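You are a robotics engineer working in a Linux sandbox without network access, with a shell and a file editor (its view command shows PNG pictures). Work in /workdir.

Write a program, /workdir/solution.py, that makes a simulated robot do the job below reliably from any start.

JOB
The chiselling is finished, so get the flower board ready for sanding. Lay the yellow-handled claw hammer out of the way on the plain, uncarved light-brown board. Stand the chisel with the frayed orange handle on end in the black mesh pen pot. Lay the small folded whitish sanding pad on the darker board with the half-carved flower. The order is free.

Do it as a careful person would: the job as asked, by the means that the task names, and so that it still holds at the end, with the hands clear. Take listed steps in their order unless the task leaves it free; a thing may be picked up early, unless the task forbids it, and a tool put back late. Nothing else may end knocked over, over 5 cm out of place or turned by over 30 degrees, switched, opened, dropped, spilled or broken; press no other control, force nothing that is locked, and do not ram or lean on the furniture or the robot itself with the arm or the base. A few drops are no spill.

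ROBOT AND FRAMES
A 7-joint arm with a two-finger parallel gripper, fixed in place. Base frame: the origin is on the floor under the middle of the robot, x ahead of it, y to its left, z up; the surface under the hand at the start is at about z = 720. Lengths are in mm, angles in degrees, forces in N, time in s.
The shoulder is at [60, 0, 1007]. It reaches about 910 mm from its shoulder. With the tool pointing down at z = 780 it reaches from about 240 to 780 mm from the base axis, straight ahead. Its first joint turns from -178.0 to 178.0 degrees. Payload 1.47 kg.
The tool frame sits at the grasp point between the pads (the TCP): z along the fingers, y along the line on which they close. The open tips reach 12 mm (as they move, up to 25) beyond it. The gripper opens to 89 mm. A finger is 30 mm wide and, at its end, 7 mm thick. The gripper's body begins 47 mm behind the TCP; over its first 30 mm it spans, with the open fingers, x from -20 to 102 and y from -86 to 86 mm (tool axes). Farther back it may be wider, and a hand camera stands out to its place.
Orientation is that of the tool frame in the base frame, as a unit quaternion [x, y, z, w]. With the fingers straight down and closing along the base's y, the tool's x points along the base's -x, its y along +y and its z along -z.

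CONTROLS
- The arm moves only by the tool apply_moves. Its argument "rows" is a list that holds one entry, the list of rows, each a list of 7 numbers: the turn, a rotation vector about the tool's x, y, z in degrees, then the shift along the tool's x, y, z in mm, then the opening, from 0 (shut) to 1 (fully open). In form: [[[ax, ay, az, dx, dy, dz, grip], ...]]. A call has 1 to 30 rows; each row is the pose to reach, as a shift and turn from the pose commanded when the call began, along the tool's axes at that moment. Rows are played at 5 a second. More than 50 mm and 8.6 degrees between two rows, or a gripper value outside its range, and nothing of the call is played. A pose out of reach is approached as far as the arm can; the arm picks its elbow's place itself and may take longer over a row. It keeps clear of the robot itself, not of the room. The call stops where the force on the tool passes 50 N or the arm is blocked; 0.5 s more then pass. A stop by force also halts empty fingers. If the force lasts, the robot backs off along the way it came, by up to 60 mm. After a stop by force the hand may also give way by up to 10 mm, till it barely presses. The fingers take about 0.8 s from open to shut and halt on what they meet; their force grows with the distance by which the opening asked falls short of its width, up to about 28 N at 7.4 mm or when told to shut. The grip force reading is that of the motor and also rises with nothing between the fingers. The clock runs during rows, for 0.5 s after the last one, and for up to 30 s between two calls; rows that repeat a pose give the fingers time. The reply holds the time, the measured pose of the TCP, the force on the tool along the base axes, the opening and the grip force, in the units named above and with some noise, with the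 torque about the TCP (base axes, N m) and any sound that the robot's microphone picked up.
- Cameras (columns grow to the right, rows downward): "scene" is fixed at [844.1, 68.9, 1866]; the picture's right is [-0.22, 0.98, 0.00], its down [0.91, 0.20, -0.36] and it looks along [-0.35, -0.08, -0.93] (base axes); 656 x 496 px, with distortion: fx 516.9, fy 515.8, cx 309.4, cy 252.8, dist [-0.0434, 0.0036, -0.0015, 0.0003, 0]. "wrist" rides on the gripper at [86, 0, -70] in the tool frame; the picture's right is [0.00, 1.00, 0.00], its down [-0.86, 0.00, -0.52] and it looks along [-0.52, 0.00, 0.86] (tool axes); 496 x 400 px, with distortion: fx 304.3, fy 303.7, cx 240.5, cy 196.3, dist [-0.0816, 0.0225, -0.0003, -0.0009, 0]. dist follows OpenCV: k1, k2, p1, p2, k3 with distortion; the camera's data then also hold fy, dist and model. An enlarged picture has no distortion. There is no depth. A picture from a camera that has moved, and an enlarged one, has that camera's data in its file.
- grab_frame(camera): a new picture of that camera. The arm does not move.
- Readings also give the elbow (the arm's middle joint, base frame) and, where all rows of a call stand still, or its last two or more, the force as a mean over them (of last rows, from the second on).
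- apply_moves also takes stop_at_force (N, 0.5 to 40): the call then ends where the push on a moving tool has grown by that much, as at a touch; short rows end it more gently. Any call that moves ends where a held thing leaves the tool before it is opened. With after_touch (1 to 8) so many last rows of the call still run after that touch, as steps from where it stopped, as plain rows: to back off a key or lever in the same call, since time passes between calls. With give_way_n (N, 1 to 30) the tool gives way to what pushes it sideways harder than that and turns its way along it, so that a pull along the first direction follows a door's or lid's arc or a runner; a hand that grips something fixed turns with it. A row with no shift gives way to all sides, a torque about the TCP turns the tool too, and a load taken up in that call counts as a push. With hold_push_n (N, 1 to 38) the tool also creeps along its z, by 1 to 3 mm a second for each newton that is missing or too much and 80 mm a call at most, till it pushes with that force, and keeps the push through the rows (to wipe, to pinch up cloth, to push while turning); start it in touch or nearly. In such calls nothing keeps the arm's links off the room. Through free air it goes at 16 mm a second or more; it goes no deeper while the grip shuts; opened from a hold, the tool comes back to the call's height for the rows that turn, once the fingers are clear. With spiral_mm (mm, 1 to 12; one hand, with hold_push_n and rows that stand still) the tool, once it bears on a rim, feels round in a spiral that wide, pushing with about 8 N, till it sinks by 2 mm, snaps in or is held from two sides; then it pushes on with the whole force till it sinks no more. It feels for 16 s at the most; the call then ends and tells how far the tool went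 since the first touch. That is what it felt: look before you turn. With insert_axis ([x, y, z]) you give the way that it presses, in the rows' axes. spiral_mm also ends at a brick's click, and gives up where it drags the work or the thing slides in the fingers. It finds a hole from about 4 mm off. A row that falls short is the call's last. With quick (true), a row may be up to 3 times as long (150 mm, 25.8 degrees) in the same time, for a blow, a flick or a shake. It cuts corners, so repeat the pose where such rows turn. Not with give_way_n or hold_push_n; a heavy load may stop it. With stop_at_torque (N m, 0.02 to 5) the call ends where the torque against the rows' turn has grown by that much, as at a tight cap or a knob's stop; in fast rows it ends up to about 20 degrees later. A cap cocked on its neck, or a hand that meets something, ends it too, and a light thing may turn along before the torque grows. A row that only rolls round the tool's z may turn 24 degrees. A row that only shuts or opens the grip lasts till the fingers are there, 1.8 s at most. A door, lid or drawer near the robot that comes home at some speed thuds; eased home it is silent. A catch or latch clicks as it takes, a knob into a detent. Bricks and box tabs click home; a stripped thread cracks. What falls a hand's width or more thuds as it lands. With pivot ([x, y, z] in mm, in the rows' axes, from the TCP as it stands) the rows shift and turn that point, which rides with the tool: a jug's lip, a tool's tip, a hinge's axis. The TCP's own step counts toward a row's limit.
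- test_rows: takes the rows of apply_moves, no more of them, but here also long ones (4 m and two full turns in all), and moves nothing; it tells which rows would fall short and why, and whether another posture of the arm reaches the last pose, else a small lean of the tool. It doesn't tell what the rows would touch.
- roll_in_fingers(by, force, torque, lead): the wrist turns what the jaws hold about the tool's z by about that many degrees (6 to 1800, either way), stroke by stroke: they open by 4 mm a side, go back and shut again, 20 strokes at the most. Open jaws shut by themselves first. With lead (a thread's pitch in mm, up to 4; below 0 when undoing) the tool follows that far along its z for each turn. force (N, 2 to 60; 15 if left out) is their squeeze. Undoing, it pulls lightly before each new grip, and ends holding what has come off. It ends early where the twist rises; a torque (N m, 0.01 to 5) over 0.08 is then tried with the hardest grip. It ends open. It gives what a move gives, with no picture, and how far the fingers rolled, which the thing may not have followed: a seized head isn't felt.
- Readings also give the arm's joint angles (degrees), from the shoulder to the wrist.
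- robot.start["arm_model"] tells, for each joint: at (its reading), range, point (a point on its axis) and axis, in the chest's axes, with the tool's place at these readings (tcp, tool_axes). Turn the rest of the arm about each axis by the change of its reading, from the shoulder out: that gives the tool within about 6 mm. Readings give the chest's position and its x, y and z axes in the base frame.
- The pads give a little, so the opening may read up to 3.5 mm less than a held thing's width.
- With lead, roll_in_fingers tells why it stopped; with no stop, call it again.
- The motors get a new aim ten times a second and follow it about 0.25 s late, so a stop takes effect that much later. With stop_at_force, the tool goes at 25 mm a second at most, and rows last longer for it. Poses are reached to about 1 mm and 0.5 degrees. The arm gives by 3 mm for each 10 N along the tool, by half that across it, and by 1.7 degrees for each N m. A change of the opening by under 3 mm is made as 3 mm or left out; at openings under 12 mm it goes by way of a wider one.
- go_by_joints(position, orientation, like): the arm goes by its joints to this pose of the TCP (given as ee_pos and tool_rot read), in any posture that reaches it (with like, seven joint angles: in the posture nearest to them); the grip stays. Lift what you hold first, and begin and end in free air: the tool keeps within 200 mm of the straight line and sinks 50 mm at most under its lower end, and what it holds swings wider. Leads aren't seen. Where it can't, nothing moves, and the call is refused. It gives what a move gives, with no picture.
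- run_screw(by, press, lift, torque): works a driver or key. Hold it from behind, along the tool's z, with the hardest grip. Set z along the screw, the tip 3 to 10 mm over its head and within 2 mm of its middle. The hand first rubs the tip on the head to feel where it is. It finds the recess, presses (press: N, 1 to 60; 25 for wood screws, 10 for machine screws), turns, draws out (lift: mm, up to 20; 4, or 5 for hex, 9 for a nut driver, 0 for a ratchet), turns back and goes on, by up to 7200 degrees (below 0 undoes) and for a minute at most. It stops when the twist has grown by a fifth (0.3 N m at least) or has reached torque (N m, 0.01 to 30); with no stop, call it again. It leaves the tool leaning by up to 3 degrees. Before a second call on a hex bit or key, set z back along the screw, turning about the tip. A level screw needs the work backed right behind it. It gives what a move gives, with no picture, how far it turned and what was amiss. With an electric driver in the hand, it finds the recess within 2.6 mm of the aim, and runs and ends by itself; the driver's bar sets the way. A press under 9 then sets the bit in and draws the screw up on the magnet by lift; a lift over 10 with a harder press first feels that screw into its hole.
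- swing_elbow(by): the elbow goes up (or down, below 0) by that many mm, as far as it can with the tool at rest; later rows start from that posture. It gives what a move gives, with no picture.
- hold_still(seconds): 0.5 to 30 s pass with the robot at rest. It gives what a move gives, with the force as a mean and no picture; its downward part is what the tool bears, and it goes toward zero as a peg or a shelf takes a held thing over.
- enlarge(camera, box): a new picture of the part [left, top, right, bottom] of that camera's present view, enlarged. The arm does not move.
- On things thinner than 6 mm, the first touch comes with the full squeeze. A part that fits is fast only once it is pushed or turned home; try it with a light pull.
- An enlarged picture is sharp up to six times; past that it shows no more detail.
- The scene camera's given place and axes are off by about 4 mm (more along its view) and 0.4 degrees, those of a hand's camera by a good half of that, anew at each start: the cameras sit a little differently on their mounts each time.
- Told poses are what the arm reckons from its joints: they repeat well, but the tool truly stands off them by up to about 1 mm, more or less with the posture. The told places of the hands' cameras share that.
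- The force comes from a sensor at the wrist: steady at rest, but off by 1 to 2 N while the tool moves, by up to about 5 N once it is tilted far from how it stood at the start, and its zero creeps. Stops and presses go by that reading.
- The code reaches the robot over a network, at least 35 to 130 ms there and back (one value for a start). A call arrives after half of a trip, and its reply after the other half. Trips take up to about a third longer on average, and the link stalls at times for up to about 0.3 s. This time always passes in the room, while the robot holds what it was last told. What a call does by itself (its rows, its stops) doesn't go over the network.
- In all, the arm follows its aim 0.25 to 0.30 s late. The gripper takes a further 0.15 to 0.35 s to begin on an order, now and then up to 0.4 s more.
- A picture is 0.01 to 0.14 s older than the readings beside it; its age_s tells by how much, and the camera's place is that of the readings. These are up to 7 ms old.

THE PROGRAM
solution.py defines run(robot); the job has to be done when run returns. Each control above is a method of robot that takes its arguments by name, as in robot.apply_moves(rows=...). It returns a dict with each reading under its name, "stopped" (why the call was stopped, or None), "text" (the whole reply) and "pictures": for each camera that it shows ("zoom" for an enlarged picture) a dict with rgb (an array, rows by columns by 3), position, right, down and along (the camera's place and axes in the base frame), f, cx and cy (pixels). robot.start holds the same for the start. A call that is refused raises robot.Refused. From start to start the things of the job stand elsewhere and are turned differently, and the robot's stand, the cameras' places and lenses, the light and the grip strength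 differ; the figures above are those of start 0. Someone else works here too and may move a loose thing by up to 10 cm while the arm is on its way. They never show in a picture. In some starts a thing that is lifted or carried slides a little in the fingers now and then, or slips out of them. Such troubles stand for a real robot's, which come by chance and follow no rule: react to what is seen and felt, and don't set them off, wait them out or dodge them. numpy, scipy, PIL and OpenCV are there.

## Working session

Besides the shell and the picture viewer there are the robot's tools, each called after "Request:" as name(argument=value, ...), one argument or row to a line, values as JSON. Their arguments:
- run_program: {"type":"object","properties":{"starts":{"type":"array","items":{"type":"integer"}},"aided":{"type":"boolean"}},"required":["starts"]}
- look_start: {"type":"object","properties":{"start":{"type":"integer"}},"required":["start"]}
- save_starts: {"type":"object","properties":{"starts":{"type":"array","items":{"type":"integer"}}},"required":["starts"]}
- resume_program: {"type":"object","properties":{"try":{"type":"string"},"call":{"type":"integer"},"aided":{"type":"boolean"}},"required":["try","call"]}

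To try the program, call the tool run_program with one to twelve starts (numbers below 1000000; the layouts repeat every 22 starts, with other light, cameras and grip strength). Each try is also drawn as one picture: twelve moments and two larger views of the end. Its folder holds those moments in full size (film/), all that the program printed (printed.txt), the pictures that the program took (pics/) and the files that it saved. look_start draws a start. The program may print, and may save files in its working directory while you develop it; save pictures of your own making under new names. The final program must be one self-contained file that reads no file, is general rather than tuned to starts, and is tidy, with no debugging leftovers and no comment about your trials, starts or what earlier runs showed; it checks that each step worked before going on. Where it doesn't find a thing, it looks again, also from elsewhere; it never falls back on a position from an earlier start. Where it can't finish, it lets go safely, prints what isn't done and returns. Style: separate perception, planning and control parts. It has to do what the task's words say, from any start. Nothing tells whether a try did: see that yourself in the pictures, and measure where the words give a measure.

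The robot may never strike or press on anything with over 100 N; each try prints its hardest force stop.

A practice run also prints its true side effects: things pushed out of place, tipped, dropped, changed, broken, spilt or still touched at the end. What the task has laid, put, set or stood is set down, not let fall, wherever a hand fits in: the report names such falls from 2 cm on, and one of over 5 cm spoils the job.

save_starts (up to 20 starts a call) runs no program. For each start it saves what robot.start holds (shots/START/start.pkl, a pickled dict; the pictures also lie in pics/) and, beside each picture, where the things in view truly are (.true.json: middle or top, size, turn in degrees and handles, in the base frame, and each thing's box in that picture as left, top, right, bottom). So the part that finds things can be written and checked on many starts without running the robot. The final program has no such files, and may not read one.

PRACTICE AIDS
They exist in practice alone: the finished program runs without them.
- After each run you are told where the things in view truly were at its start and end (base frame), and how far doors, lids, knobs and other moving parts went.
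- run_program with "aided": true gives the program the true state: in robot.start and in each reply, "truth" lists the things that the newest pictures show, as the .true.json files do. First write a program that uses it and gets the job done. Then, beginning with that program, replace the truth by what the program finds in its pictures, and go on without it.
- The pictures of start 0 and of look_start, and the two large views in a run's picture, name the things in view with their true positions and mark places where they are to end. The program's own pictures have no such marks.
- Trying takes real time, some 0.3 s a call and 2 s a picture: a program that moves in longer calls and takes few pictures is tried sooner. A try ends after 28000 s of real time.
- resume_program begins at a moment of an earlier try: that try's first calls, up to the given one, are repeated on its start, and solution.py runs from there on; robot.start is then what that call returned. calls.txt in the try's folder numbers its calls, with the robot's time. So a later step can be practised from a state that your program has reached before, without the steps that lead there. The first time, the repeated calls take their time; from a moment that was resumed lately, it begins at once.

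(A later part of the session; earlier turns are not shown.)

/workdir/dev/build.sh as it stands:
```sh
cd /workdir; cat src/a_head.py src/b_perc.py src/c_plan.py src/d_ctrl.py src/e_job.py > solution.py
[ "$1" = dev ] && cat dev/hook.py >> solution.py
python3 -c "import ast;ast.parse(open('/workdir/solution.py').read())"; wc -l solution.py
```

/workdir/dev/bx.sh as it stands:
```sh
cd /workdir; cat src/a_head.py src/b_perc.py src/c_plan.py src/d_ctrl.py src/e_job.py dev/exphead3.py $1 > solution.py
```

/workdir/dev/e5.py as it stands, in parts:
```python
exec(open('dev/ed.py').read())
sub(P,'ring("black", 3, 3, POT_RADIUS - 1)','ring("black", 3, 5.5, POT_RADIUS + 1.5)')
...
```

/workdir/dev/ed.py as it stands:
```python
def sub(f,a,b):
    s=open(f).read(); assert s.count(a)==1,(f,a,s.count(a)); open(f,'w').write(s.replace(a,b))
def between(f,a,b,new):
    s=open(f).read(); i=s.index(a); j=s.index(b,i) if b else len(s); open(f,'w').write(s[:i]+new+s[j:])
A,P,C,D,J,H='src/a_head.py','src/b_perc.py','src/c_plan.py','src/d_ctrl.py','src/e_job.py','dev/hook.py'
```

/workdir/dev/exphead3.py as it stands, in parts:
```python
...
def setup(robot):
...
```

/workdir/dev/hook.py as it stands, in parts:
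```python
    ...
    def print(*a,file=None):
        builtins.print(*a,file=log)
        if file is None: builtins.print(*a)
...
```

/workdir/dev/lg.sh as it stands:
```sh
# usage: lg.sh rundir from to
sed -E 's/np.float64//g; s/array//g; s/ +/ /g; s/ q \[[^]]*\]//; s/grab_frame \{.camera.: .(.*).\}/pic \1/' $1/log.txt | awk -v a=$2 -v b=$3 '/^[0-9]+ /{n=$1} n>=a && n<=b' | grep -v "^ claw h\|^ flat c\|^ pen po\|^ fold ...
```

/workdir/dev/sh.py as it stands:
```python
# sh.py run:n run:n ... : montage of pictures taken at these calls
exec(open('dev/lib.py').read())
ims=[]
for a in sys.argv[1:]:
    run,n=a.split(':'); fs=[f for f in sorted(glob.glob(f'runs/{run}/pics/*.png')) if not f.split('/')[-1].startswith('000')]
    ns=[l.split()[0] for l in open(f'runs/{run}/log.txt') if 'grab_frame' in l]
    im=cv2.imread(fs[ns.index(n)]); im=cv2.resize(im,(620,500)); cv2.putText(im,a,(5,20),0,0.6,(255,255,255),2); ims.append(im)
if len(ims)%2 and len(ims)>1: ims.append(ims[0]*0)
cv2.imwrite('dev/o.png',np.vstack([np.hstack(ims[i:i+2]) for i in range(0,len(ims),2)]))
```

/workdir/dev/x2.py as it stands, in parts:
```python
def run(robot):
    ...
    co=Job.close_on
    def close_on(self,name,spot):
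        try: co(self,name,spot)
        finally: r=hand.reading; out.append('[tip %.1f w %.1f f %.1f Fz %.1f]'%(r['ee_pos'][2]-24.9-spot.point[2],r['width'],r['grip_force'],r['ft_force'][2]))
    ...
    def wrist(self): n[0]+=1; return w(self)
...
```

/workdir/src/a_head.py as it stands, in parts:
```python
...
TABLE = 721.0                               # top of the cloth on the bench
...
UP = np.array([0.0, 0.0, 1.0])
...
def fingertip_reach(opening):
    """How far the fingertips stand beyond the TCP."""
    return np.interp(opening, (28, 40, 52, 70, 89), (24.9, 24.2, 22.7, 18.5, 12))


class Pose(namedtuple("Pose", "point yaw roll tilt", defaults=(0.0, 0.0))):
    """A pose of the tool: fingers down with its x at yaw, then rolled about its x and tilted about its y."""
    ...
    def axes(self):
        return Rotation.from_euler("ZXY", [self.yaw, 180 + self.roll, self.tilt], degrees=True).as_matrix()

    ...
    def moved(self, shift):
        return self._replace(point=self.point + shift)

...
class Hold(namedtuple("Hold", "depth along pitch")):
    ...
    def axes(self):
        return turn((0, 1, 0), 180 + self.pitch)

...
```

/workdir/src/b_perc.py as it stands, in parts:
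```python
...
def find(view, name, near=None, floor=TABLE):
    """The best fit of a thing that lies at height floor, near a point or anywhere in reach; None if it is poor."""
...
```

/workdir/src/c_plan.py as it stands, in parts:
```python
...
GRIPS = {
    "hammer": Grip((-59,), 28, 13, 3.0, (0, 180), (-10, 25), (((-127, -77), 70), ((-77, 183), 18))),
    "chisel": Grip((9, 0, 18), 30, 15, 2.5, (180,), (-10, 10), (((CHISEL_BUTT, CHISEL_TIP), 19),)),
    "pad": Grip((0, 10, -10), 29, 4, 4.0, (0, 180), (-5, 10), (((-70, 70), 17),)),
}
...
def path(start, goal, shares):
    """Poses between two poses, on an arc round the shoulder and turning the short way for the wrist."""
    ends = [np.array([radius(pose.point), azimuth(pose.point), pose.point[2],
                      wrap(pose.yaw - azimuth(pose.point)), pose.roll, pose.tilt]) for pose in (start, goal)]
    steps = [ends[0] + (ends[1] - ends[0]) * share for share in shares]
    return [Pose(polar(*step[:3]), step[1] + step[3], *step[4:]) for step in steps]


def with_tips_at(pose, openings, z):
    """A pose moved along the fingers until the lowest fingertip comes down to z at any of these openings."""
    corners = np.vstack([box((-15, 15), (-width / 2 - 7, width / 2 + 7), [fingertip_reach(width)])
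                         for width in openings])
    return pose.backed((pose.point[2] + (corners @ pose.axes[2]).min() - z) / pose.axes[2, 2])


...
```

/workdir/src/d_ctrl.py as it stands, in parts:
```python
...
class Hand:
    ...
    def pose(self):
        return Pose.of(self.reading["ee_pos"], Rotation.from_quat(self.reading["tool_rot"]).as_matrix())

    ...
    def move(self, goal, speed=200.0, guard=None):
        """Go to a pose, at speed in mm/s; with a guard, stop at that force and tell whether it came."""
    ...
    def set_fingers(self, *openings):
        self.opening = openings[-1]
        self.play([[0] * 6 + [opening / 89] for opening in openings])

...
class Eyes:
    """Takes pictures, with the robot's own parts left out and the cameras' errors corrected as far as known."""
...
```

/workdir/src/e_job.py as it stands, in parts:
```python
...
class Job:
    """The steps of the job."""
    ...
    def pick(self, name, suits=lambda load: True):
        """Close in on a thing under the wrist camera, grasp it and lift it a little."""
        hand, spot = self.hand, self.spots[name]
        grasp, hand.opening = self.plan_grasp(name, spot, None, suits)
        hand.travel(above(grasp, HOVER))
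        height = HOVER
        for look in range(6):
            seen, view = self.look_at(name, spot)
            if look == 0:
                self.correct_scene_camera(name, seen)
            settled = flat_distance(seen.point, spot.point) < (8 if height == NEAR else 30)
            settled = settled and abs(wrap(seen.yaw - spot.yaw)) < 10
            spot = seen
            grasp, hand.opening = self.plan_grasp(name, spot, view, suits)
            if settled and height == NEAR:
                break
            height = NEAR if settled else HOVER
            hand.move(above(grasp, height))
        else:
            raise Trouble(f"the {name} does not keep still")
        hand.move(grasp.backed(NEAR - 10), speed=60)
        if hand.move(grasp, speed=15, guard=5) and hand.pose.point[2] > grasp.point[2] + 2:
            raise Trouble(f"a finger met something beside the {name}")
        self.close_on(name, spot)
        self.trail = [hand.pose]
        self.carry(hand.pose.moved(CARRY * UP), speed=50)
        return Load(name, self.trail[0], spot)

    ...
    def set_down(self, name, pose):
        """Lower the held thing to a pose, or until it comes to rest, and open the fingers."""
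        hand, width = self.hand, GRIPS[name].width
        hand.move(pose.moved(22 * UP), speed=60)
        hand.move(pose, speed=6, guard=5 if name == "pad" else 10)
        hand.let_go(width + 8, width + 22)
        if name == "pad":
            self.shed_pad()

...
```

```bash
cd /workdir; cat > dev/xp.py <<'E'
def make(robot,err,opening):
    setup(robot); hand.opening=opening
    J=Job.__new__(Job); J.arm=hand.arm; J.hand=hand; J.eyes=Eyes.__new__(Eyes); J.eyes.__dict__.update(robot=robot,arm=J.arm,hand=hand,scene_shift=np.zeros(3),wrist_error=np.array(err))
    J.spots={}; J.chisel_stands=False; J.trail=[]
    return J
def pin(J,pose,side,floor,log=print):
    """side: +1 if the pad keeps to the finger at the tool's +y"""
    tilted=pose._replace(roll=pose.roll+side*20)
    hand.move(with_tips_at(tilted,[18,51],floor+6),speed=30)
    hand.set_fingers(30,18,18)
    level=hand.pose._replace(roll=pose.roll+side*3)
    hand.move(with_tips_at(level,[18],floor+9),speed=30)
    t=hand.move(with_tips_at(level,[18],floor+1),speed=6,guard=3); log('touch',t,hand.reading['ee_pos'],hand.reading['ft_force'])
    J.eyes.wrist()
    hand.set_fingers(26,34,42,51); log(hand.reading['ft_force'])
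E
cat dev/xp.py > dev/x3.py; cat >> dev/x3.py <<'E'
def run(robot):
    J=make(robot,[3.1,.1,-3.3],51); pose=hand.pose
    seen=find(J.eyes.wrist(),'pad',pose.point,TABLE); side=np.sign((seen.point-pose.point)@pose.axes[:,1]); print(seen,side,pose)
    print('tip heights',[(Pose(pose.point,pose.yaw,side*20,0).axes@(0,s*9,25))[2] for s in (side,-side)])
    pin(J,pose,side,TABLE)
    hand.move(with_tips_at(pose,[51],TABLE+15),speed=30)
    seen=find(J.eyes.wrist(),'pad',pose.point,TABLE); print(seen)
    hand.move(with_tips_at(pose,[51],TABLE+45),speed=30)
    seen=find(J.eyes.wrist(),'pad',pose.point,TABLE); print(seen)
E
bash dev/bx.sh dev/x3.py
```

```text
(no output)
```

Request:
resume_program(
  try="028_start51",
  call=116,
)

```text
start 51: the program ran to its end; ended at 238 s after 11 calls; force stops 0; side effects: none; picture: runs/029_start51/film.png
truly, at the start (base frame, mm): claw hammer middle [570.0, 557.0, 734.0], turned 147.0 degrees; practice blank middle [337.0, 669.0, 729.0], turned -135.0 degrees; flat chisel with the frayed handle middle [744.0, 213.0, 734.0], turned 145.0 degrees; pen pot middle [264.0, 380.0, 769.0], turned 117.0 degrees; folded sanding pad middle [677.0, 296.0, 724.0]; half-carved flower board middle [468.0, 194.0, 729.0], turned 138.0 degrees; wood chip middle [39.0, 541.0, 721.0], turned -60.0 degrees; wood chip middle [124.0, 612.0, 721.0], turned -116.0 degrees
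truly, at the end (base frame, mm): claw hammer middle [344.0, 686.0, 751.0], turned 135.0 degrees; practice blank middle [337.0, 669.0, 729.0], turned -135.0 degrees; flat chisel with the frayed handle middle [249.0, 382.0, 815.0], turned 146.0 degrees; pen pot middle [234.0, 395.0, 769.0], turned 115.0 degrees; folded sanding pad middle [683.0, 313.0, 724.0]; half-carved flower board middle [468.0, 194.0, 729.0], turned 138.0 degrees; pink table cover middle [613.0, 223.0, 699.0], its own corners [[1075.0, 293.0, 595.0], [600.0, 769.0, 720.0], [169.0, 321.0, 595.0], [635.0, -193.0, 560.0]], 76% lying open; wrapped sweet middle [579.0, 440.0, 726.0], turned -175.0 degrees
Spot(point=array([690.1, 295.4, 721. ]), yaw=146.25, score=0.88484197423078) -1.0 Pose(point=array([679.7, 286.9, 758.6]), yaw=322.2971450315718, roll=0.43657604320724613, tilt=0.21433630673482185)
tip heights [-26.57049680957872, -20.414134229716684]
touch True [679.3, 286.5, 753.2] [0.0, -0.5, 1.6]
[0.2, -0.7, 0.0]
Spot(point=array([689.1, 295.8, 721. ]), yaw=146.5, score=0.8889391111290973)
Spot(point=array([694.2, 303.3, 721. ]), yaw=142.75, score=0.9923490123115342)
```

```bash
cd /workdir; python3 - <<'E'
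import glob,cv2,numpy as np
fs=sorted(glob.glob('/workdir/runs/029_start51/pics/*wrist.png'))[-4:]
ims=[]
for f in fs:
    im=cv2.imread(f)[130:400,130:360]; im=cv2.resize(im,None,fx=1.6,fy=1.6,interpolation=cv2.INTER_CUBIC); cv2.putText(im,f[-13:-10],(5,20),0,0.6,(255,255,255),2); ims.append(im)
cv2.imwrite('/workdir/dev/o.png',np.hstack(ims))
E
```

```text
(no output)
```

View /workdir/dev/o.png

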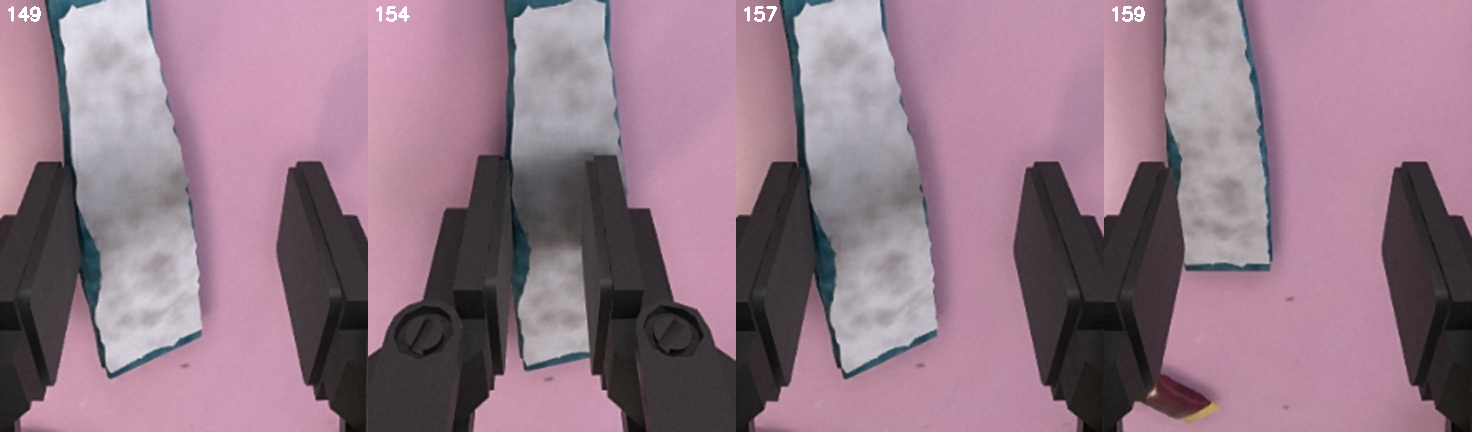

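```bash
cd /workdir; sed -i 's/level=hand.pose._replace(roll=pose.roll+side\*3)/level=hand.pose._replace(roll=pose.roll)/; s/t=hand.move(with_tips_at(level,\[18\],floor+1),speed=6,guard=3)/t=hand.move(with_tips_at(level,[18],floor+1.5),speed=6,guard=8)/; s/hand.set_fingers(26,34,42,51); log(hand.reading\[.ft_force.\])/hand.set_fingers(24,30,36); log(hand.reading["ft_force"]); J.eyes.wrist(); hand.set_fingers(44,51)/' dev/xp.py; cat dev/xp.py > dev/x3.py; cat >> dev/x3.py <<'E'
def run(robot):
    J=make(robot,[3.1,.1,-3.3],51); pose=hand.pose
    seen=find(J.eyes.wrist(),'pad',pose.point,TABLE); side=np.sign((seen.point-pose.point)@pose.axes[:,1]); print(seen,side,pose)
    pin(J,pose,side,TABLE)
    hand.move(with_tips_at(pose,[51],TABLE+15),speed=30)
    seen=find(J.eyes.wrist(),'pad',pose.point,TABLE); print(seen)
E
bash dev/bx.sh dev/x3.py
```

```text
(no output)
```

Request:
resume_program(
  try="028_start51",
  call=116,
)

```text
start 51: the program ran to its end; ended at 238 s after 11 calls; force stops 0; side effects: sanding pad is still touched; picture: runs/030_start51/film.png
truly, at the start (base frame, mm): claw hammer middle [570.0, 557.0, 734.0], turned 147.0 degrees; practice blank middle [337.0, 669.0, 729.0], turned -135.0 degrees; flat chisel with the frayed handle middle [744.0, 213.0, 734.0], turned 145.0 degrees; pen pot middle [264.0, 380.0, 769.0], turned 117.0 degrees; folded sanding pad middle [677.0, 296.0, 724.0]; half-carved flower board middle [468.0, 194.0, 729.0], turned 138.0 degrees; wood chip middle [39.0, 541.0, 721.0], turned -60.0 degrees; wood chip middle [124.0, 612.0, 721.0], turned -116.0 degrees
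truly, at the end (base frame, mm): claw hammer middle [344.0, 686.0, 751.0], turned 135.0 degrees; practice blank middle [337.0, 669.0, 729.0], turned -135.0 degrees; flat chisel with the frayed handle middle [249.0, 382.0, 815.0], turned 146.0 degrees; pen pot middle [234.0, 395.0, 769.0], turned 115.0 degrees; folded sanding pad middle [675.0, 303.0, 727.0]; half-carved flower board middle [468.0, 194.0, 729.0], turned 138.0 degrees; pink table cover middle [613.0, 223.0, 699.0], its own corners [[1075.0, 293.0, 595.0], [600.0, 769.0, 720.0], [169.0, 321.0, 595.0], [635.0, -193.0, 560.0]], 76% lying open; wrapped sweet middle [579.0, 440.0, 726.0], turned -175.0 degrees
Spot(point=array([689.7, 295.8, 721. ]), yaw=146.25, score=0.8871202192444732) -1.0 Pose(point=array([679.7, 286.9, 758.6]), yaw=322.2971450315718, roll=0.43657604320724613, tilt=0.21433630673482185)
touch False [679.5, 287.2, 752.9] [-0.4, 0.1, 7.0]
[0.2, -0.6, 0.1]
Spot(point=array([687.5, 294.1, 721. ]), yaw=146.0, score=0.9036570009977921)
```

```bash
cd /workdir; python3 - <<'E'
import glob,cv2,numpy as np
fs=sorted(glob.glob('/workdir/runs/030_start51/pics/*wrist.png'))[-4:]
ims=[]
for f in fs:
    im=cv2.imread(f)[130:400,130:360]; im=cv2.resize(im,None,fx=1.6,fy=1.6,interpolation=cv2.INTER_CUBIC); cv2.putText(im,f[-13:-10],(5,20),0,0.6,(255,255,255),2); ims.append(im)
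cv2.imwrite('/workdir/dev/o.png',np.hstack(ims))
E
```

```text
(no output)
```

View /workdir/dev/o.png

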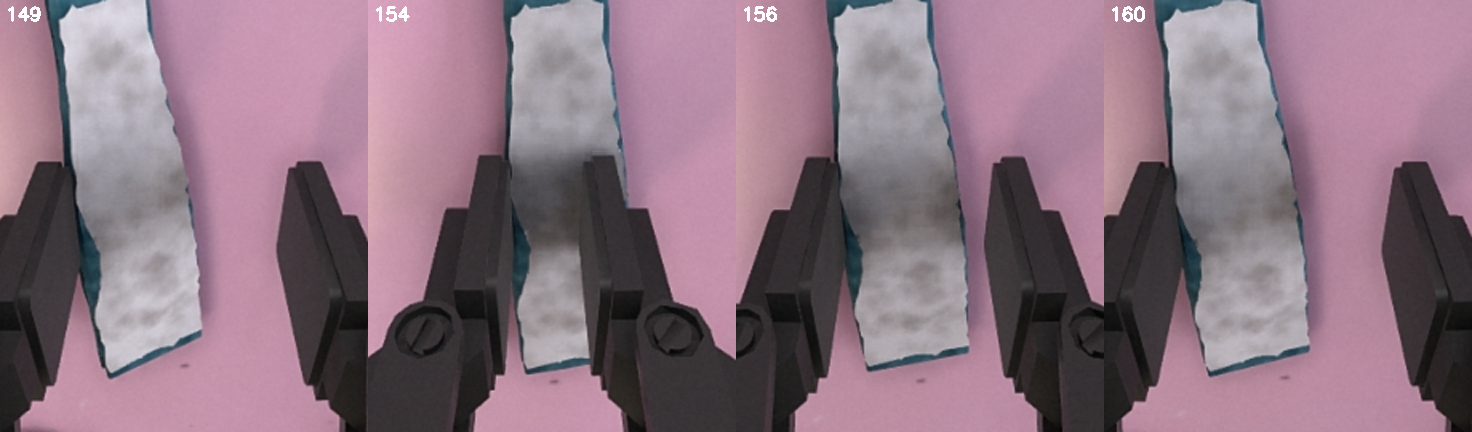

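```bash
cd /workdir; cp -r src dev/src_v2; cat > dev/e6.py <<'E'
exec(open('dev/ed.py').read())
sub(J,'''        self.close_on(name, spot)
        self.trail''','''        if name == "pad" and spot.point[2] == TABLE:
            self.sink_to_cloth()
        self.close_on(name, spot)
        self.trail''')
sub(J,'''    def close_on(self''','''    def sink_to_cloth(self):
        """Feel for the cloth and keep the fingertips just clear of it, so that the pad's edges cannot get under them."""
        hand = self.hand
        hand.move(hand.pose.moved(-9 * UP), speed=4, guard=3)
        closing = fingertip_reach(GRIPS["pad"].width) - fingertip_reach(hand.opening)
        hand.move(hand.pose.moved((closing + 0.6) * UP), speed=10)

    def close_on(self''')
sub(J,'''        hand.move(pose, speed=6, guard=5 if name == "pad" else 10)
''','''        hand.move(pose.moved(2.5 * UP) if name == "pad" else pose, speed=6, guard=5 if name == "pad" else 10)
''')
E
python3 dev/e6.py; bash dev/build.sh dev
```

```text
1141 solution.py
```

Request:
run_program(
  starts=[51,56,60,61],
  aided=true,
)

```text
start 51: the program ran to its end; ended at 166 s after 79 calls; force stops 0; side effects: none; picture: runs/031_start51/film.png
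truly, at the start (base frame, mm): claw hammer middle [570.0, 557.0, 734.0], turned 147.0 degrees; practice blank middle [337.0, 669.0, 729.0], turned -135.0 degrees; flat chisel with the frayed handle middle [744.0, 213.0, 734.0], turned 145.0 degrees; pen pot middle [264.0, 380.0, 769.0], turned 117.0 degrees; folded sanding pad middle [677.0, 296.0, 724.0]; half-carved flower board middle [468.0, 194.0, 729.0], turned 138.0 degrees; wood chip middle [39.0, 541.0, 721.0], turned -60.0 degrees; wood chip middle [124.0, 612.0, 721.0], turned -116.0 degrees
truly, at the end (base frame, mm): claw hammer middle [345.0, 686.0, 751.0], turned 135.0 degrees; practice blank middle [337.0, 669.0, 729.0], turned -135.0 degrees; flat chisel with the frayed handle middle [230.0, 398.0, 830.0], turned -39.0 degrees; pen pot middle [253.0, 385.0, 769.0], turned 118.0 degrees; folded sanding pad middle [468.0, 207.0, 742.0]; half-carved flower board middle [468.0, 194.0, 729.0], turned 138.0 degrees
done

start 56: the program ran to its end; ended at 378 s after 209 calls; force stops 0; side effects: sanding pad is still touched; sanding pad was dropped, not set down; picture: runs/031_start56/film.png
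truly, at the start (base frame, mm): claw hammer middle [697.0, -9.0, 734.0], turned 102.0 degrees; practice blank middle [585.0, 207.0, 729.0], turned -11.0 degrees; flat chisel with the frayed handle middle [576.0, -375.0, 734.0], turned 100.0 degrees; pen pot middle [313.0, 183.0, 769.0], turned -176.0 degrees; folded sanding pad middle [588.0, -269.0, 724.0]; half-carved flower board middle [327.0, -142.0, 729.0], turned 92.0 degrees; wrapped sweet middle [621.0, -98.0, 726.0], turned 140.0 degrees; pink table cover middle [491.0, -275.0, 699.0], its own corners [[868.0, -553.0, 595.0], [868.0, 120.0, 720.0], [246.0, 108.0, 595.0], [213.0, -587.0, 561.0]], 76% lying open
truly, at the end (base frame, mm): claw hammer middle [602.0, 211.0, 752.0], turned 79.0 degrees; practice blank middle [585.0, 207.0, 729.0], turned -11.0 degrees; flat chisel with the frayed handle middle [501.0, -80.0, 734.0], turned -96.0 degrees; pen pot middle [313.0, 183.0, 769.0], turned -176.0 degrees; folded sanding pad middle [138.0, -161.0, 50.0]; half-carved flower board middle [327.0, -142.0, 729.0], turned 92.0 degrees
chisel: it slipped out of the fingers
chisel: it slipped out of the fingers
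chisel: the chisel is no longer where it was
chisel: the chisel is no longer where it was
chisel: the chisel is no longer where it was
chisel: the chisel is no longer where it was
pad: the pad is no longer where it was
pad: the pad is nowhere to be seen
pad: the pad is nowhere to be seen
pad: the pad is nowhere to be seen
pad: the pad is nowhere to be seen
not done: the chisel is not at the pot; the pad is not at the flower board

start 60: the program ran to its end; ended at 172 s after 82 calls; force stops 0; side effects: none; picture: runs/031_start60/film.png
truly, at the start (base frame, mm): claw hammer middle [499.0, 628.0, 734.0], turned 147.0 degrees; practice blank middle [266.0, 740.0, 729.0], turned -135.0 degrees; flat chisel with the frayed handle middle [673.0, 283.0, 734.0], turned 145.0 degrees; pen pot middle [166.0, 537.0, 769.0], turned -1.0 degrees; folded sanding pad middle [606.0, 367.0, 724.0]; half-carved flower board middle [463.0, 306.0, 729.0], turned 135.0 degrees; wood chip middle [-32.0, 612.0, 721.0], turned -60.0 degrees; wood chip middle [53.0, 682.0, 721.0], turned -116.0 degrees
truly, at the end (base frame, mm): claw hammer middle [267.0, 761.0, 751.0], turned 135.0 degrees; practice blank middle [266.0, 740.0, 729.0], turned -135.0 degrees; flat chisel with the frayed handle middle [131.0, 548.0, 829.0], turned -24.0 degrees; pen pot middle [157.0, 538.0, 769.0], turned -2.0 degrees; folded sanding pad middle [452.0, 320.0, 742.0]; half-carved flower board middle [463.0, 306.0, 729.0], turned 135.0 degrees
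done

start 61: the program ran to its end; ended at 161 s after 79 calls; force stops 0; side effects: none; picture: runs/031_start61/film.png
truly, at the start (base frame, mm): claw hammer middle [697.0, 41.0, 734.0], turned 102.0 degrees; practice blank middle [627.0, 228.0, 729.0], turned 1.0 degrees; flat chisel with the frayed handle middle [576.0, -325.0, 734.0], turned 100.0 degrees; pen pot middle [327.0, 116.0, 769.0], turned -119.0 degrees; folded sanding pad middle [588.0, -219.0, 724.0]; half-carved flower board middle [443.0, -161.0, 729.0], turned 90.0 degrees; pink table cover middle [492.0, -225.0, 699.0], its own corners [[868.0, -503.0, 595.0], [868.0, 170.0, 720.0], [247.0, 158.0, 595.0], [214.0, -537.0, 560.0]], 76% lying open
truly, at the end (base frame, mm): claw hammer middle [645.0, 237.0, 752.0], turned 91.0 degrees; practice blank middle [627.0, 228.0, 729.0], turned 1.0 degrees; flat chisel with the frayed handle middle [314.0, 144.0, 815.0], turned -73.0 degrees; pen pot middle [322.0, 126.0, 769.0], turned -121.0 degrees; folded sanding pad middle [435.0, -152.0, 742.0]; half-carved flower board middle [443.0, -161.0, 729.0], turned 90.0 degrees
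done
```

```bash
cd /workdir; cat > dev/pad.sh <<'E'
for r in "$@"; do echo == $r; sed -E 's/np.float64//g; s/array//g; s/ +/ /g; s/ q \[[^]]*\]//; s/ T \[[^]]*\]//; s/stopped in row.*: the force.*/touch/' $r/log.txt | grep -v "^ claw\|^ flat\|^ pen\|^ folded\|^ half\|^ prac" | awk '/^[0-9]+ apply (1[0-9]|9) 3 /{c=4} /^[0-9]+ apply/{if(c>0){print;c--}} /^pad:/{print} /grab_frame.*wrist/{w++} /go_by/{if(w)s=s" "w; w=0} END{print "wrist pictures per step:" s}' | cut -c1-130; done
E
bash dev/pad.sh runs/031*
```

```text
== runs/031_start51
59 apply 12 3 t 133.2 [687.5, 287.5, 744.3] o -38 0 -0 F [-0.4, -0.3, 0.8] w 47.2 0.7 touch
60 apply 2 t 134.2 [687.3, 287.7, 746.3] o -38 0 -0 F [0.0, -0.2, 0.0] w 47.2 0.1 
61 apply 3 t 136.9 [687.7, 287.9, 747.5] o -38 0 -0 F [-1.1, -0.6, 3.4] w 27.2 6.4 
62 apply 8 t 139.1 [687.2, 287.2, 795.8] o -38 0 -0 F [-0.4, -0.2, -0.3] w 27.2 5.9 
wrist pictures per step: 2 6 4
== runs/031_start56
102 apply 12 3 t 195.7 [591.4, -283.5, 744.2] o -83 -0 -0 F [0.0, 0.2, 0.9] w 47.3 0.4 touch
103 apply 2 t 196.8 [590.9, -283.6, 746.4] o -83 0 -0 F [0.3, -0.1, 0.0] w 46.8 0.1 
104 apply 3 t 198.6 [590.7, -283.7, 747.5] o -83 -0 0 F [-0.5, 0.4, 2.9] w 27.6 5.3 
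105 apply 8 t 201.0 [590.4, -283.3, 797.0] o -83 0 -0 F [0.5, 0.1, -0.4] w 27.3 4.6 
pad: the pad is no longer where it was
pad: the pad is nowhere to be seen
pad: the pad is nowhere to be seen
pad: the pad is nowhere to be seen
pad: the pad is nowhere to be seen
wrist pictures per step: 2 3 3 2 2 2 2 3 1 1 1 1 1 1 1 1 1 1 1 1 1 1 1 1 1 1 1 1 1 1 1 1 1 1 1 1 1 1 1 1 1
== runs/031_start60
67 apply 12 3 t 147.0 [619.8, 356.4, 744.2] o -38 0 0 F [0.0, -0.5, 0.7] w 47.1 0.0 touch
68 apply 2 t 148.1 [619.9, 356.6, 746.2] o -38 0 0 F [0.3, -0.3, -0.1] w 47.1 0.1 
69 apply 3 t 149.9 [619.8, 356.6, 746.2] o -38 -0 0 F [0.5, -0.4, 0.3] w 27.4 5.4 
70 apply 8 t 152.2 [620.0, 356.9, 796.5] o -38 0 0 F [0.2, -0.6, -0.4] w 27.4 5.0 
wrist pictures per step: 2 8 3
== runs/031_start61
59 apply 12 3 t 129.7 [590.7, -233.2, 744.3] o -83 -0 0 F [-0.3, -0.4, 0.1] w 47.2 0.0 touch
60 apply 2 t 130.8 [590.7, -233.4, 746.7] o -83 -0 0 F [-0.4, -0.5, 0.1] w 47.2 0.0 
61 apply 3 t 132.5 [590.7, -233.4, 747.3] o -83 -0 0 F [-0.6, -0.2, 2.1] w 27.7 4.2 
62 apply 8 t 134.8 [590.4, -233.8, 796.9] o -83 0 0 F [0.1, -0.2, -0.3] w 27.7 4.0 
wrist pictures per step: 2 6 4
```

```bash
cd /workdir; ls runs | tail -6; bash dev/lg.sh runs/031_start56 27 66 | cut -c1-150 | grep -v "find ('\(hammer\|plain\|flower\|pot\|pad\)"; grep -A1 -E "^(30|3[0-9]|4[0-9]|5[0-9]) grab" runs/031_start56/log.txt | grep -oE "flat c[^;]*;" | uniq
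```

```text
029_start51
030_start51
031_start51
031_start56
031_start60
031_start61
27 apply 2 t 52.6 [582.5, -410.0, 783.2] o -79 0 0 F [0.2, -0.5, 0.3] T [0.07, 0.01, -0.01] w 47.3 0.1 
28 apply 12 5 t 55.6 [582.2, -409.9, 748.2] o -80 -0 0 F [0.2, 0.1, 0.2] T [-0.02, 0.02, 0.0] w 47.3 0.0 
29 apply 3 t 57.5 [582.3, -409.9, 748.5] o -80 -0 0 F [0.3, -0.2, 0.4] T [0.01, 0.03, 0.0] w 29.6 21.2 
30 pic wrist
 held_chisel (([13. , 9.3, 2.8]), ([13. , 7.3, 2.5]))
31 apply 8 t 59.2 [582.0, -409.9, 784.1] o -80 -0 0 F [0.3, -0.3, 0.1] T [0.03, 0.04, 0.0] w 0.0 17.1 stopped in row 6: the held thing left the tool; 
chisel: it slipped out of the fingers
32 apply 1 t 60.6 [582.1, -409.9, 784.2] o -80 -0 0 F [0.1, -0.3, 0.1] T [0.04, 0.01, -0.01] w 12.0 0.0 
33 apply 9 t 63.1 [582.5, -409.7, 854.6] o -80 -0 0 F [0.1, -0.2, -0.1] T [0.02, 0.01, -0.02] w 12.0 0.0 
34 apply 10 t 65.7 [468.7, -321.4, 1059.5] o -80 -0 0 F [0.3, -0.3, -0.2] T [0.04, 0.03, -0.01] w 12.0 0.1 
35 go_by t 67.4 [162.7, -386.1, 1060.2] o -75 -0 -0 F [0.2, -0.2, 0.1] T [0.02, 0.03, 0.0] w 12.0 0.1 
36 pic scene
 find ('chisel', (([ 584.9, -421.4, 721. ]), 97.9, 0.94))
 standing_chisel (([0., 0., 1.]), 16, 0.0)
37 go_by t 72.8 [469.7, -321.2, 1059.7] o -82 -0 0 F [0.3, -0.4, 0.2] T [0.06, 0.04, -0.01] w 12.0 0.1 
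38 apply 9 t 75.3 [576.8, -409.4, 868.7] o -82 -0 0 F [0.1, -0.1, 0.2] T [0.01, 0.02, 0.0] w 48.1 0.0 
39 pic wrist
 find ('chisel', (([ 584.4, -421.2, 721. ]), 98.8, 0.94))
40 apply 3 t 76.8 [581.2, -410.6, 792.2] o -81 -0 -0 F [0.4, -0.1, 0.1] T [0.0, 0.07, 0.0] w 48.1 0.0 
41 pic wrist
 find ('chisel', (([ 584.4, -420.8, 721. ]), 98.6, 0.91))
42 apply 2 t 78.2 [583.1, -412.4, 784.8] o -81 0 0 F [0.0, -0.4, 0.1] T [0.05, -0.01, 0.0] w 48.1 0.2 
43 apply 13 5 t 81.5 [583.0, -411.3, 748.0] o -81 -0 0 F [0.2, -0.3, 0.1] T [0.04, 0.02, 0.0] w 48.1 0.0 
44 apply 3 t 83.5 [583.0, -411.3, 748.1] o -81 -0 0 F [0.2, -0.4, 0.1] T [0.05, 0.03, 0.01] w 29.1 21.1 
45 pic wrist
 held_chisel (([12.6, 9.5, 2.9]), ([12.7, 7.9, 2.3]))
46 apply 8 t 86.0 [583.2, -411.7, 797.7] o -81 -0 0 F [0.2, -0.1, -1.1] T [0.0, 0.02, -0.01] w 29.1 21.2 
47 apply 16 t 89.9 [592.3, -262.5, 802.9] o -10 0 0 F [0.2, -0.2, -1.0] T [0.02, 0.01, -0.01] w 29.1 21.4 
48 apply 16 t 93.7 [563.5, -129.6, 805.6] o 61 -0 0 F [0.2, 0.0, -1.0] T [0.01, 0.02, 0.0] w 29.1 21.1 
49 apply 15 t 96.2 [481.9, -25.2, 887.9] o 75 0 33 F [0.3, -0.2, 0.0] T [0.01, 0.04, 0.03] w 0.0 17.0 stopped in row 10: the held thing left the tool;
chisel: it slipped out of the fingers
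50 apply 1 t 97.4 [481.9, -25.2, 887.9] o 75 0 33 F [0.5, -0.1, 0.1] T [-0.01, 0.05, 0.05] w 12.0 0.0 
51 apply 9 t 99.8 [471.9, -62.5, 946.2] o 75 0 33 F [0.5, 0.0, 0.1] T [-0.01, 0.06, 0.05] w 12.0 0.0 
52 apply 5 t 101.5 [471.8, -62.4, 1060.5] o 75 0 33 F [0.5, 0.0, 0.1] T [-0.02, 0.05, 0.05] w 12.0 0.0 
53 go_by t 104.6 [162.4, -386.5, 1059.7] o -75 -0 0 F [0.4, -0.2, 0.3] T [0.01, 0.06, 0.0] w 12.0 0.1 
54 pic scene
 find ('chisel', (([505.6, -36.3, 721. ]), -95.9, 0.93))
 standing_chisel (([0., 0., 1.]), 16, 0.0)
55 go_by t 111.0 [505.1, -45.2, 1059.8] o 84 0 -0 F [0.3, -0.2, 0.2] T [0.02, 0.04, -0.01] w 12.0 0.2 
56 apply 8 t 113.3 [504.1, -44.2, 867.6] o 84 -0 0 F [0.3, -0.2, 0.3] T [0.02, 0.05, 0.0] w 48.1 0.0 
57 pic wrist
 find ('chisel', (([505.6, -33.1, 721. ]), -96.2, 0.93))
58 apply 3 t 114.8 [505.8, -41.4, 794.0] o 84 -0 0 F [0.5, -0.1, 0.4] T [0.0, 0.06, -0.02] w 48.1 0.0 
59 pic wrist
 find ('chisel', None)
chisel: the chisel is no longer where it was
60 apply 1 t 116.3 [505.6, -41.9, 794.0] o 84 -0 0 F [0.3, 0.1, 0.4] T [-0.01, 0.05, -0.01] w 60.1 0.0 
61 apply 9 t 118.7 [505.3, -42.2, 864.3] o 84 -0 0 F [0.3, 0.0, 0.2] T [0.0, 0.04, -0.01] w 60.1 0.0 
62 apply 8 t 121.0 [505.3, -42.8, 1060.3] o 84 -0 0 F [0.2, -0.3, 0.3] T [0.04, 0.05, -0.01] w 60.1 0.2 
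63 go_by t 123.6 [163.1, -386.1, 1060.1] o -75 0 0 F [0.4, 0.0, 0.1] T [0.0, 0.05, -0.02] w 60.1 0.2 
64 pic scene
 find ('chisel', (([505.6, -32.9, 721. ]), -95.6, 0.93))
 standing_chisel (([0., 0., 1.]), 16, 0.0)
65 go_by t 129.3 [505.2, -41.2, 1060.1] o 85 -0 -0 F [0.3, -0.1, 0.2] T [0.02, 0.03, -0.01] w 60.1 0.0 
66 apply 8 t 131.5 [503.8, -41.7, 867.9] o 84 0 1 F [0.1, -0.1, 0.2] T [0.01, 0.03, -0.01] w 48.1 0.1 
flat c [576.0, -375.0, 734.0] 100.0 8;
flat c [578.0, -377.0, 734.0] 99.0 11;
flat c [501.0, -80.0, 734.0] -96.0 5;
```

```bash
cd /workdir; bash dev/lg.sh runs/031_start56 96 128 | cut -c1-150 | grep -v "find ('\(hammer\|plain\|flower\|pot\)"; awk '/^[0-9]+ /{n=$1} n>=96&&n<=128' runs/031_start56/log.txt | grep -oE "folded[^;]*;"
```

```text
96 apply 8 t 186.3 [589.6, -279.5, 870.0] o -83 0 0 F [0.1, 0.2, 0.3] T [-0.04, 0.02, 0.01] w 46.8 0.1 
97 pic wrist
 find ('pad', (([ 589.6, -283.6, 721. ]), 97.5, 0.97))
98 apply 3 t 188.6 [589.9, -283.1, 794.3] o -83 -0 0 F [0.2, 0.1, 0.1] T [-0.02, 0.03, -0.01] w 46.8 0.1 
99 pic wrist
 find ('pad', (([ 590.2, -283.7, 721. ]), 97.1, 0.99))
100 apply 2 t 189.9 [590.1, -284.1, 785.3] o -83 0 -0 F [0.6, 0.0, 0.5] T [-0.02, 0.08, 0.0] w 46.8 0.0 
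101 apply 12 5 t 192.9 [590.7, -283.2, 749.6] o -83 0 -0 F [0.3, -0.1, 0.2] T [0.01, 0.04, -0.01] w 46.8 0.1 
102 apply 12 3 t 195.7 [591.4, -283.5, 744.2] o -83 -0 -0 F [0.0, 0.2, 0.9] T [-0.03, 0.07, 0.0] w 47.3 0.4 stopped in row 11: the force on the tool c
103 apply 2 t 196.8 [590.9, -283.6, 746.4] o -83 0 -0 F [0.3, -0.1, 0.0] T [0.01, 0.06, 0.0] w 46.8 0.1 
104 apply 3 t 198.6 [590.7, -283.7, 747.5] o -83 -0 0 F [-0.5, 0.4, 2.9] T [-0.05, 0.12, -0.01] w 27.6 5.3 
105 apply 8 t 201.0 [590.4, -283.3, 797.0] o -83 0 -0 F [0.5, 0.1, -0.4] T [-0.03, 0.07, -0.01] w 27.3 4.6 
106 pic scene
107 apply 19 t 205.7 [327.0, -146.2, 795.9] o -89 -0 0 F [0.4, 0.0, -0.3] T [-0.02, 0.05, -0.01] w 27.3 5.1 
108 pic scene
 has_moved ('flower board', False)
109 apply 2 t 206.9 [326.5, -146.7, 786.8] o -89 -0 0 F [0.3, 0.1, 0.1] T [-0.02, 0.04, -0.01] w 27.3 4.9 
110 apply 17 5 t 210.9 [327.4, -146.6, 766.8] o -89 -0 0 F [0.4, 0.0, -0.2] T [-0.01, 0.06, -0.01] w 27.3 4.8 
111 apply 2 t 212.6 [327.4, -146.7, 766.6] o -89 -0 -0 F [0.3, 0.1, -0.3] T [-0.02, 0.05, -0.01] w 51.5 0.0 
112 apply 3 t 213.8 [327.4, -146.7, 777.0] o -89 -0 -0 F [0.3, 0.0, -0.3] T [-0.01, 0.03, -0.02] w 51.5 0.0 
113 pic wrist
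 find ('pad', (([ 328.2, -144.2, 738. ]), 92.2, 0.83))
114 apply 7 t 216.1 [328.0, -146.9, 821.2] o -89 -0 -0 F [0.4, 0.1, -0.3] T [-0.02, 0.04, 0.0] w 51.5 0.1 
115 apply 9 t 218.7 [326.9, -145.4, 1060.5] o -89 -0 -0 F [0.3, 0.0, -0.3] T [-0.02, 0.04, -0.02] w 51.5 0.0 
116 go_by t 220.7 [163.0, -386.9, 1060.2] o -75 0 -0 F [0.1, -0.4, -0.2] T [0.01, 0.05, -0.01] w 51.2 0.0 
117 pic scene
 find ('chisel', (([505.2, -36.7, 721. ]), -95.9, 0.93))
 find ('pad', (([ 66.8, -407. , 721. ]), -118.6, 0.71))
 standing_chisel (([0., 0., 1.]), 16, 0.0)
118 go_by t 225.9 [66.3, -407.0, 1060.7] o -119 -0 -0 F [0.3, 0.0, -0.5] T [0.0, 0.07, 0.01] w 51.2 0.0 
119 apply 8 t 228.1 [67.6, -407.7, 869.3] o -119 -0 0 F [0.4, 0.1, -0.1] T [-0.01, 0.07, 0.01] w 46.8 0.0 
120 pic wrist
 find ('pad', None)
pad: the pad is no longer where it was
121 apply 1 t 229.9 [67.7, -407.6, 869.0] o -118 -0 0 F [0.2, 0.1, 0.0] T [-0.01, 0.06, 0.02] w 58.8 0.0 
122 apply 9 t 232.3 [67.7, -407.5, 939.8] o -118 -0 0 F [0.3, 0.1, -0.2] T [-0.02, 0.06, 0.01] w 58.8 0.0 
123 apply 5 t 234.0 [67.3, -407.1, 1059.0] o -118 -0 0 F [0.4, -0.1, -0.4] T [0.01, 0.08, 0.02] w 58.8 0.0 
124 go_by t 235.4 [163.6, -386.2, 1059.9] o -75 -0 0 F [0.4, -0.1, 0.1] T [0.0, 0.04, -0.01] w 58.8 0.2 
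125 pic scene
 find ('chisel', (([505.8, -37.1, 721. ]), -96.1, 0.93))
 find ('pad', None)
 standing_chisel (([0., 0., 1.]), 16, 0.0)
126 go_by t 241.6 [-76.8, -376.2, 1060.3] o -110 -0 0 F [0.4, 0.1, 0.1] T [-0.02, 0.06, 0.0] w 58.8 0.2 ['heard']
127 pic scene
 find ('pad', None)
128 go_by t 247.8 [427.8, -308.7, 1059.6] o -40 -0 40 F [0.2, 0.1, 0.1] T [-0.02, 0.03, -0.03] w 58.8 0.0 
folded [588.0, -269.0, 724.0] None None;
folded [588.0, -269.0, 724.0] None None;
folded [589.0, -269.0, 773.0] None None;
folded [327.0, -131.0, 772.0] None None;
folded [328.0, -133.0, 756.0] None None;
folded [182.0, -360.0, 1024.0] None None;
folded [94.0, -407.0, 831.0] None None;
folded [187.0, -341.0, 199.0] None None;
folded [138.0, -161.0, 50.0] None None;
```

```bash
cd /workdir; python3 dev/sh.py 031_start56:59 031_start56:113 031_start56:117 031_start56:120
```

```text
(no output)
```

View /workdir/dev/o.png

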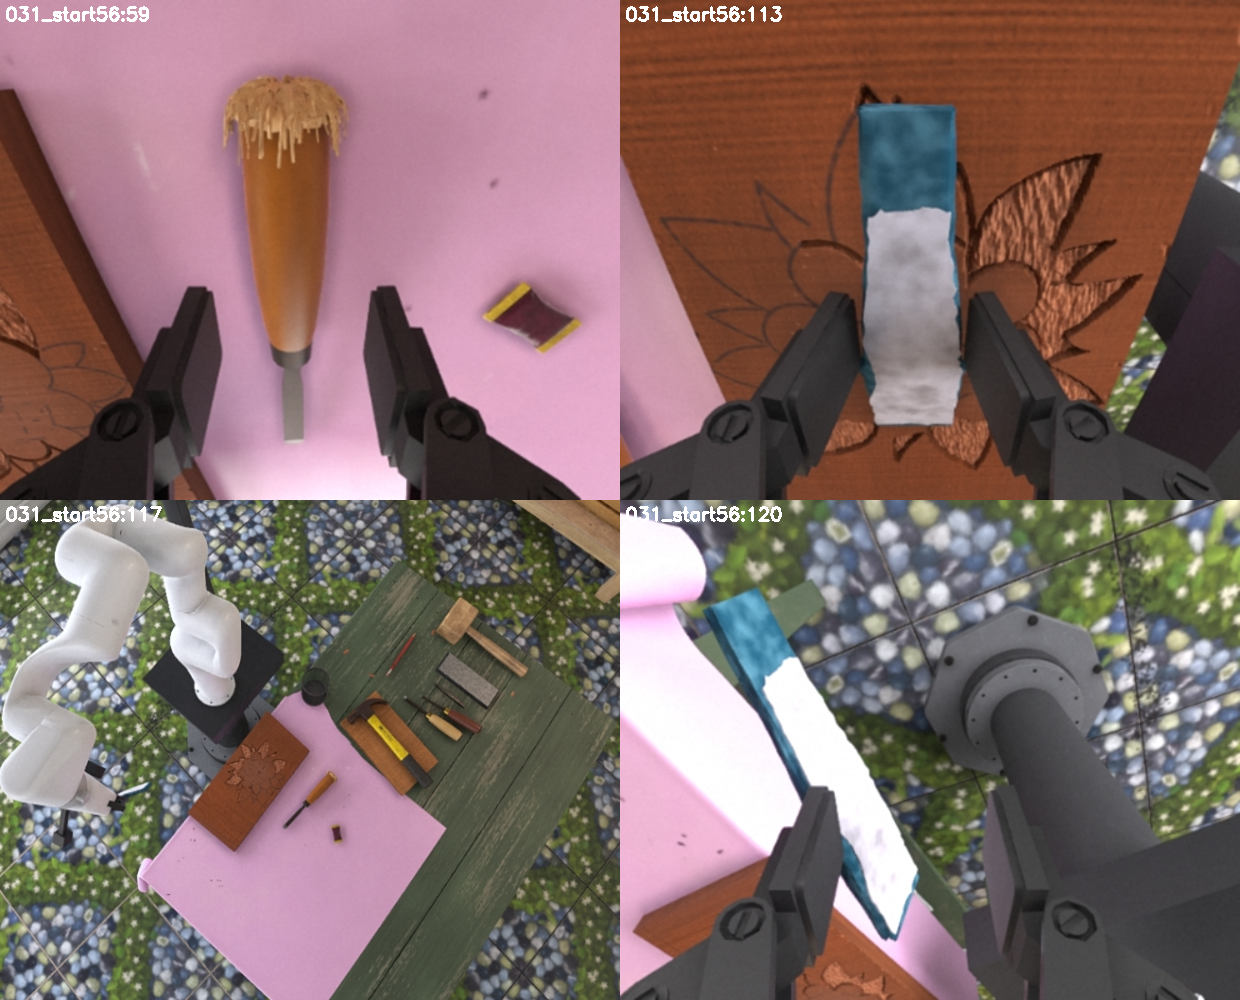

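```bash
cd /workdir; cp dev/src_v2/e_job.py src/e_job.py; diff -r src dev/src_v2 && echo same; for d in runs/01[3-6]*; do echo == $d; cut -c1-130 $d/printed.txt | sed 's/np.float64//g' | head -14; done
```

```text
same
== runs/013_start0
Traceback (most recent call last):
  File "solution.py", line 913, in run
    msg += f" | up w {r['width']} f {r['grip_force']} z {t['centre'][2] - spot.point[2]} {[c[2] for c in t['corners']]}"
                      ~^^^^^^^^^
KeyError: 'width'
== runs/014_start0
ask 29 clear 2 along 0: w 29.6 f 1.0 Fz 2.5 | up w 29.2 f 0.0 z 3.0 [721.0, 723.0, 723.0, 721.0] | down z 724.0 top 729.0 off None
Traceback (most recent call last):
  File "solution.py", line 927, in run
    spot, _ = job.look_at("pad", exp)
              ~~~~~~~~~~~^^^^^^^^^^^^
  File "solution.py", line 693, in look_at
    raise Trouble(f"the {name} is no longer where it was")
<run_path>.Trouble: the pad is no longer where it was
== runs/015_start0
ask 26 clear 2 along 0: w 26.5 f 0.4 Fz 2.4 | up w 26.5 f 0.1 z 3.0 [721.0, 723.0, 723.0, 721.0] NOT LIFTED
ask 29 clear 2 along 0: w 29.2 f 0.2 Fz 1.0 | up w 29.2 f 0.0 z 3.0 [721.0, 723.0, 723.0, 721.0] NOT LIFTED
ask 28 clear 2 along 0: w 28.3 f 0.1 Fz 2.5 | up w 28.3 f 0.1 z 3.0 [721.0, 723.0, 723.0, 721.0] NOT LIFTED
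ask 28 clear 2 along 0: w 28.3 f 0.5 Fz 2.0 | up w 28.3 f 0.0 z 3.0 [721.0, 723.0, 723.0, 721.0] NOT LIFTED
ask 30 clear 2 along 5: w 29.6 f 0.3 Fz 1.0 | up w 29.6 f 0.0 z 3.0 [721.0, 723.0, 723.0, 721.0] NOT LIFTED
Traceback (most recent call last):
  File "solution.py", line 917, in run
    hand.move(goal.moved(18 * UP) if not first else goal.moved(33 * UP), 100)
    ~~~~~~~~~^^^^^^^^^^^^^^^^^^^^^^^^^^^^^^^^^^^^^^^^^^^^^^^^^^^^^^^^^^^^^^^^
  File "solution.py", line 612, in move
== runs/016_start0
ask 26 clear 2 along 0: w 27.3 f 4.8 Fz 0.8 | up w 27.3 f 4.3 z 50.0 [766.0, 767.0, 767.0, 766.0] | down z 742.0 top 747.0 off [0.
ask 29 clear 2 along 0: w 29.6 f 0.8 Fz 2.0 | up w 29.6 f 0.1 z 16.0 [764.0, 763.0, 746.0, 746.0] | down z 742.0 top 747.0 off [-1
ask 28 clear 2 along 0: w 28.8 f 2.9 Fz 2.8 | up w 28.3 f 1.7 z 16.0 [753.0, 753.0, 754.0, 746.0] | down z 742.0 top 747.0 off [-0
ask 28 clear 2 along 0: w 28.3 f 3.0 Fz 1.4 | up w 28.3 f 1.6 z 17.0 [751.0, 751.0, 750.0, 750.0] | down z 748.0 top 761.0 off [-2
Traceback (most recent call last):
  File "solution.py", line 905, in run
    hand.move(above(g, NEAR)); spot, _ = job.look_at("pad", spot)
                                         ~~~~~~~~~~~^^^^^^^^^^^^^
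  File "solution.py", line 693, in look_at
    raise Trouble(f"the {name} is no longer where it was")
```

```bash
cd /workdir; python3 - <<'E'
import glob,cv2,numpy as np,os
for r in ['031_start51','031_start56','031_start60','031_start61','027_start57']:
    fs=sorted(glob.glob(f'runs/{r}/pics/*.png')); print(r,[int(os.path.getmtime(f)-os.path.getmtime(fs[0])) for f in fs][:40])
E
grep -h -A3 "w 5[01]\.[0-9] " runs/031_start51/log.txt runs/031_start61/log.txt | grep "find ('pad'" ; grep -h "find ('pad'" runs/02[567]*/log.txt | grep "738\." | sed -E 's/np.float64//g; s/array//g; s/ +/ /g'
```

```text
031_start51 [0, 0, 0, 0, 0, 0, 0, 0, 0, 0, 0, 0, 0, 0, 0, 0, 0, 0, 0, 0, 0, 0]
031_start56 [0, 0, 0, 0, 0, 0, 0, 0, 0, 0, 0, 0, 0, 0, 0, 0, 0, 0, 0, 0, 0, 0, 0, 0, 0, 0, 0, 0, 0, 0, 0, 0, 0, 0, 0, 0, 0, 0, 0, 0]
031_start60 [0, 0, 0, 0, 0, 0, 0, 0, 0, 0, 0, 0, 0, 0, 0, 0, 0, 0, 0, 0, 0, 0, 0]
031_start61 [0, 0, 0, 0, 0, 0, 0, 0, 0, 0, 0, 0, 0, 0, 0, 0, 0, 0, 0, 0, 0, 0]
027_start57 [0, 0, 0, 0, 0, 0, 0, 0, 0, 0, 0, 0, 0, 0, 0, 0, 0, 0, 0, 0, 0]
     find ('pad', (array([479.8, 199. , 738. ]), 140.8, 0.9))
     find ('pad', (array([479.8, 195.8, 738. ]), 140.6, 0.9))
     find ('pad', (array([ 430.2, -168.4,  738. ]), 83.2, 0.89))
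     find ('pad', (array([ 433.6, -169.7,  738. ]), 85.2, 0.89))
 find ('pad', (([466. , 304.5, 738. ]), 133.2, 0.93))
 find ('pad', (([395.3, 215. , 738. ]), 144.0, 0.99))
 find ('pad', (([ 379., -185., 738.]), 76.8, 0.99))
 find ('pad', (([356.9, 259. , 738. ]), 128.8, 0.9))
 find ('pad', (([469.5, 192. , 738. ]), 136.5, 0.92))
 find ('pad', (([324.8, 264.4, 738. ]), 136.4, 1.0))
 find ('pad', (([362.6, 309.1, 738. ]), 117.1, 1.0))
 find ('pad', (([538. , 233.8, 738. ]), 132.9, 0.99))
 find ('pad', (([447.9, 191.8, 738. ]), 149.9, 0.98))
 find ('pad', (([472.2, 229.8, 738. ]), 132.9, 0.9))
 find ('pad', (([429.4, 268.6, 738. ]), 133.1, 0.99))
 find ('pad', (([422.6, 197.9, 738. ]), 125.8, 0.99))
 find ('pad', (([465.1, 308.7, 738. ]), 134.2, 0.99))
```

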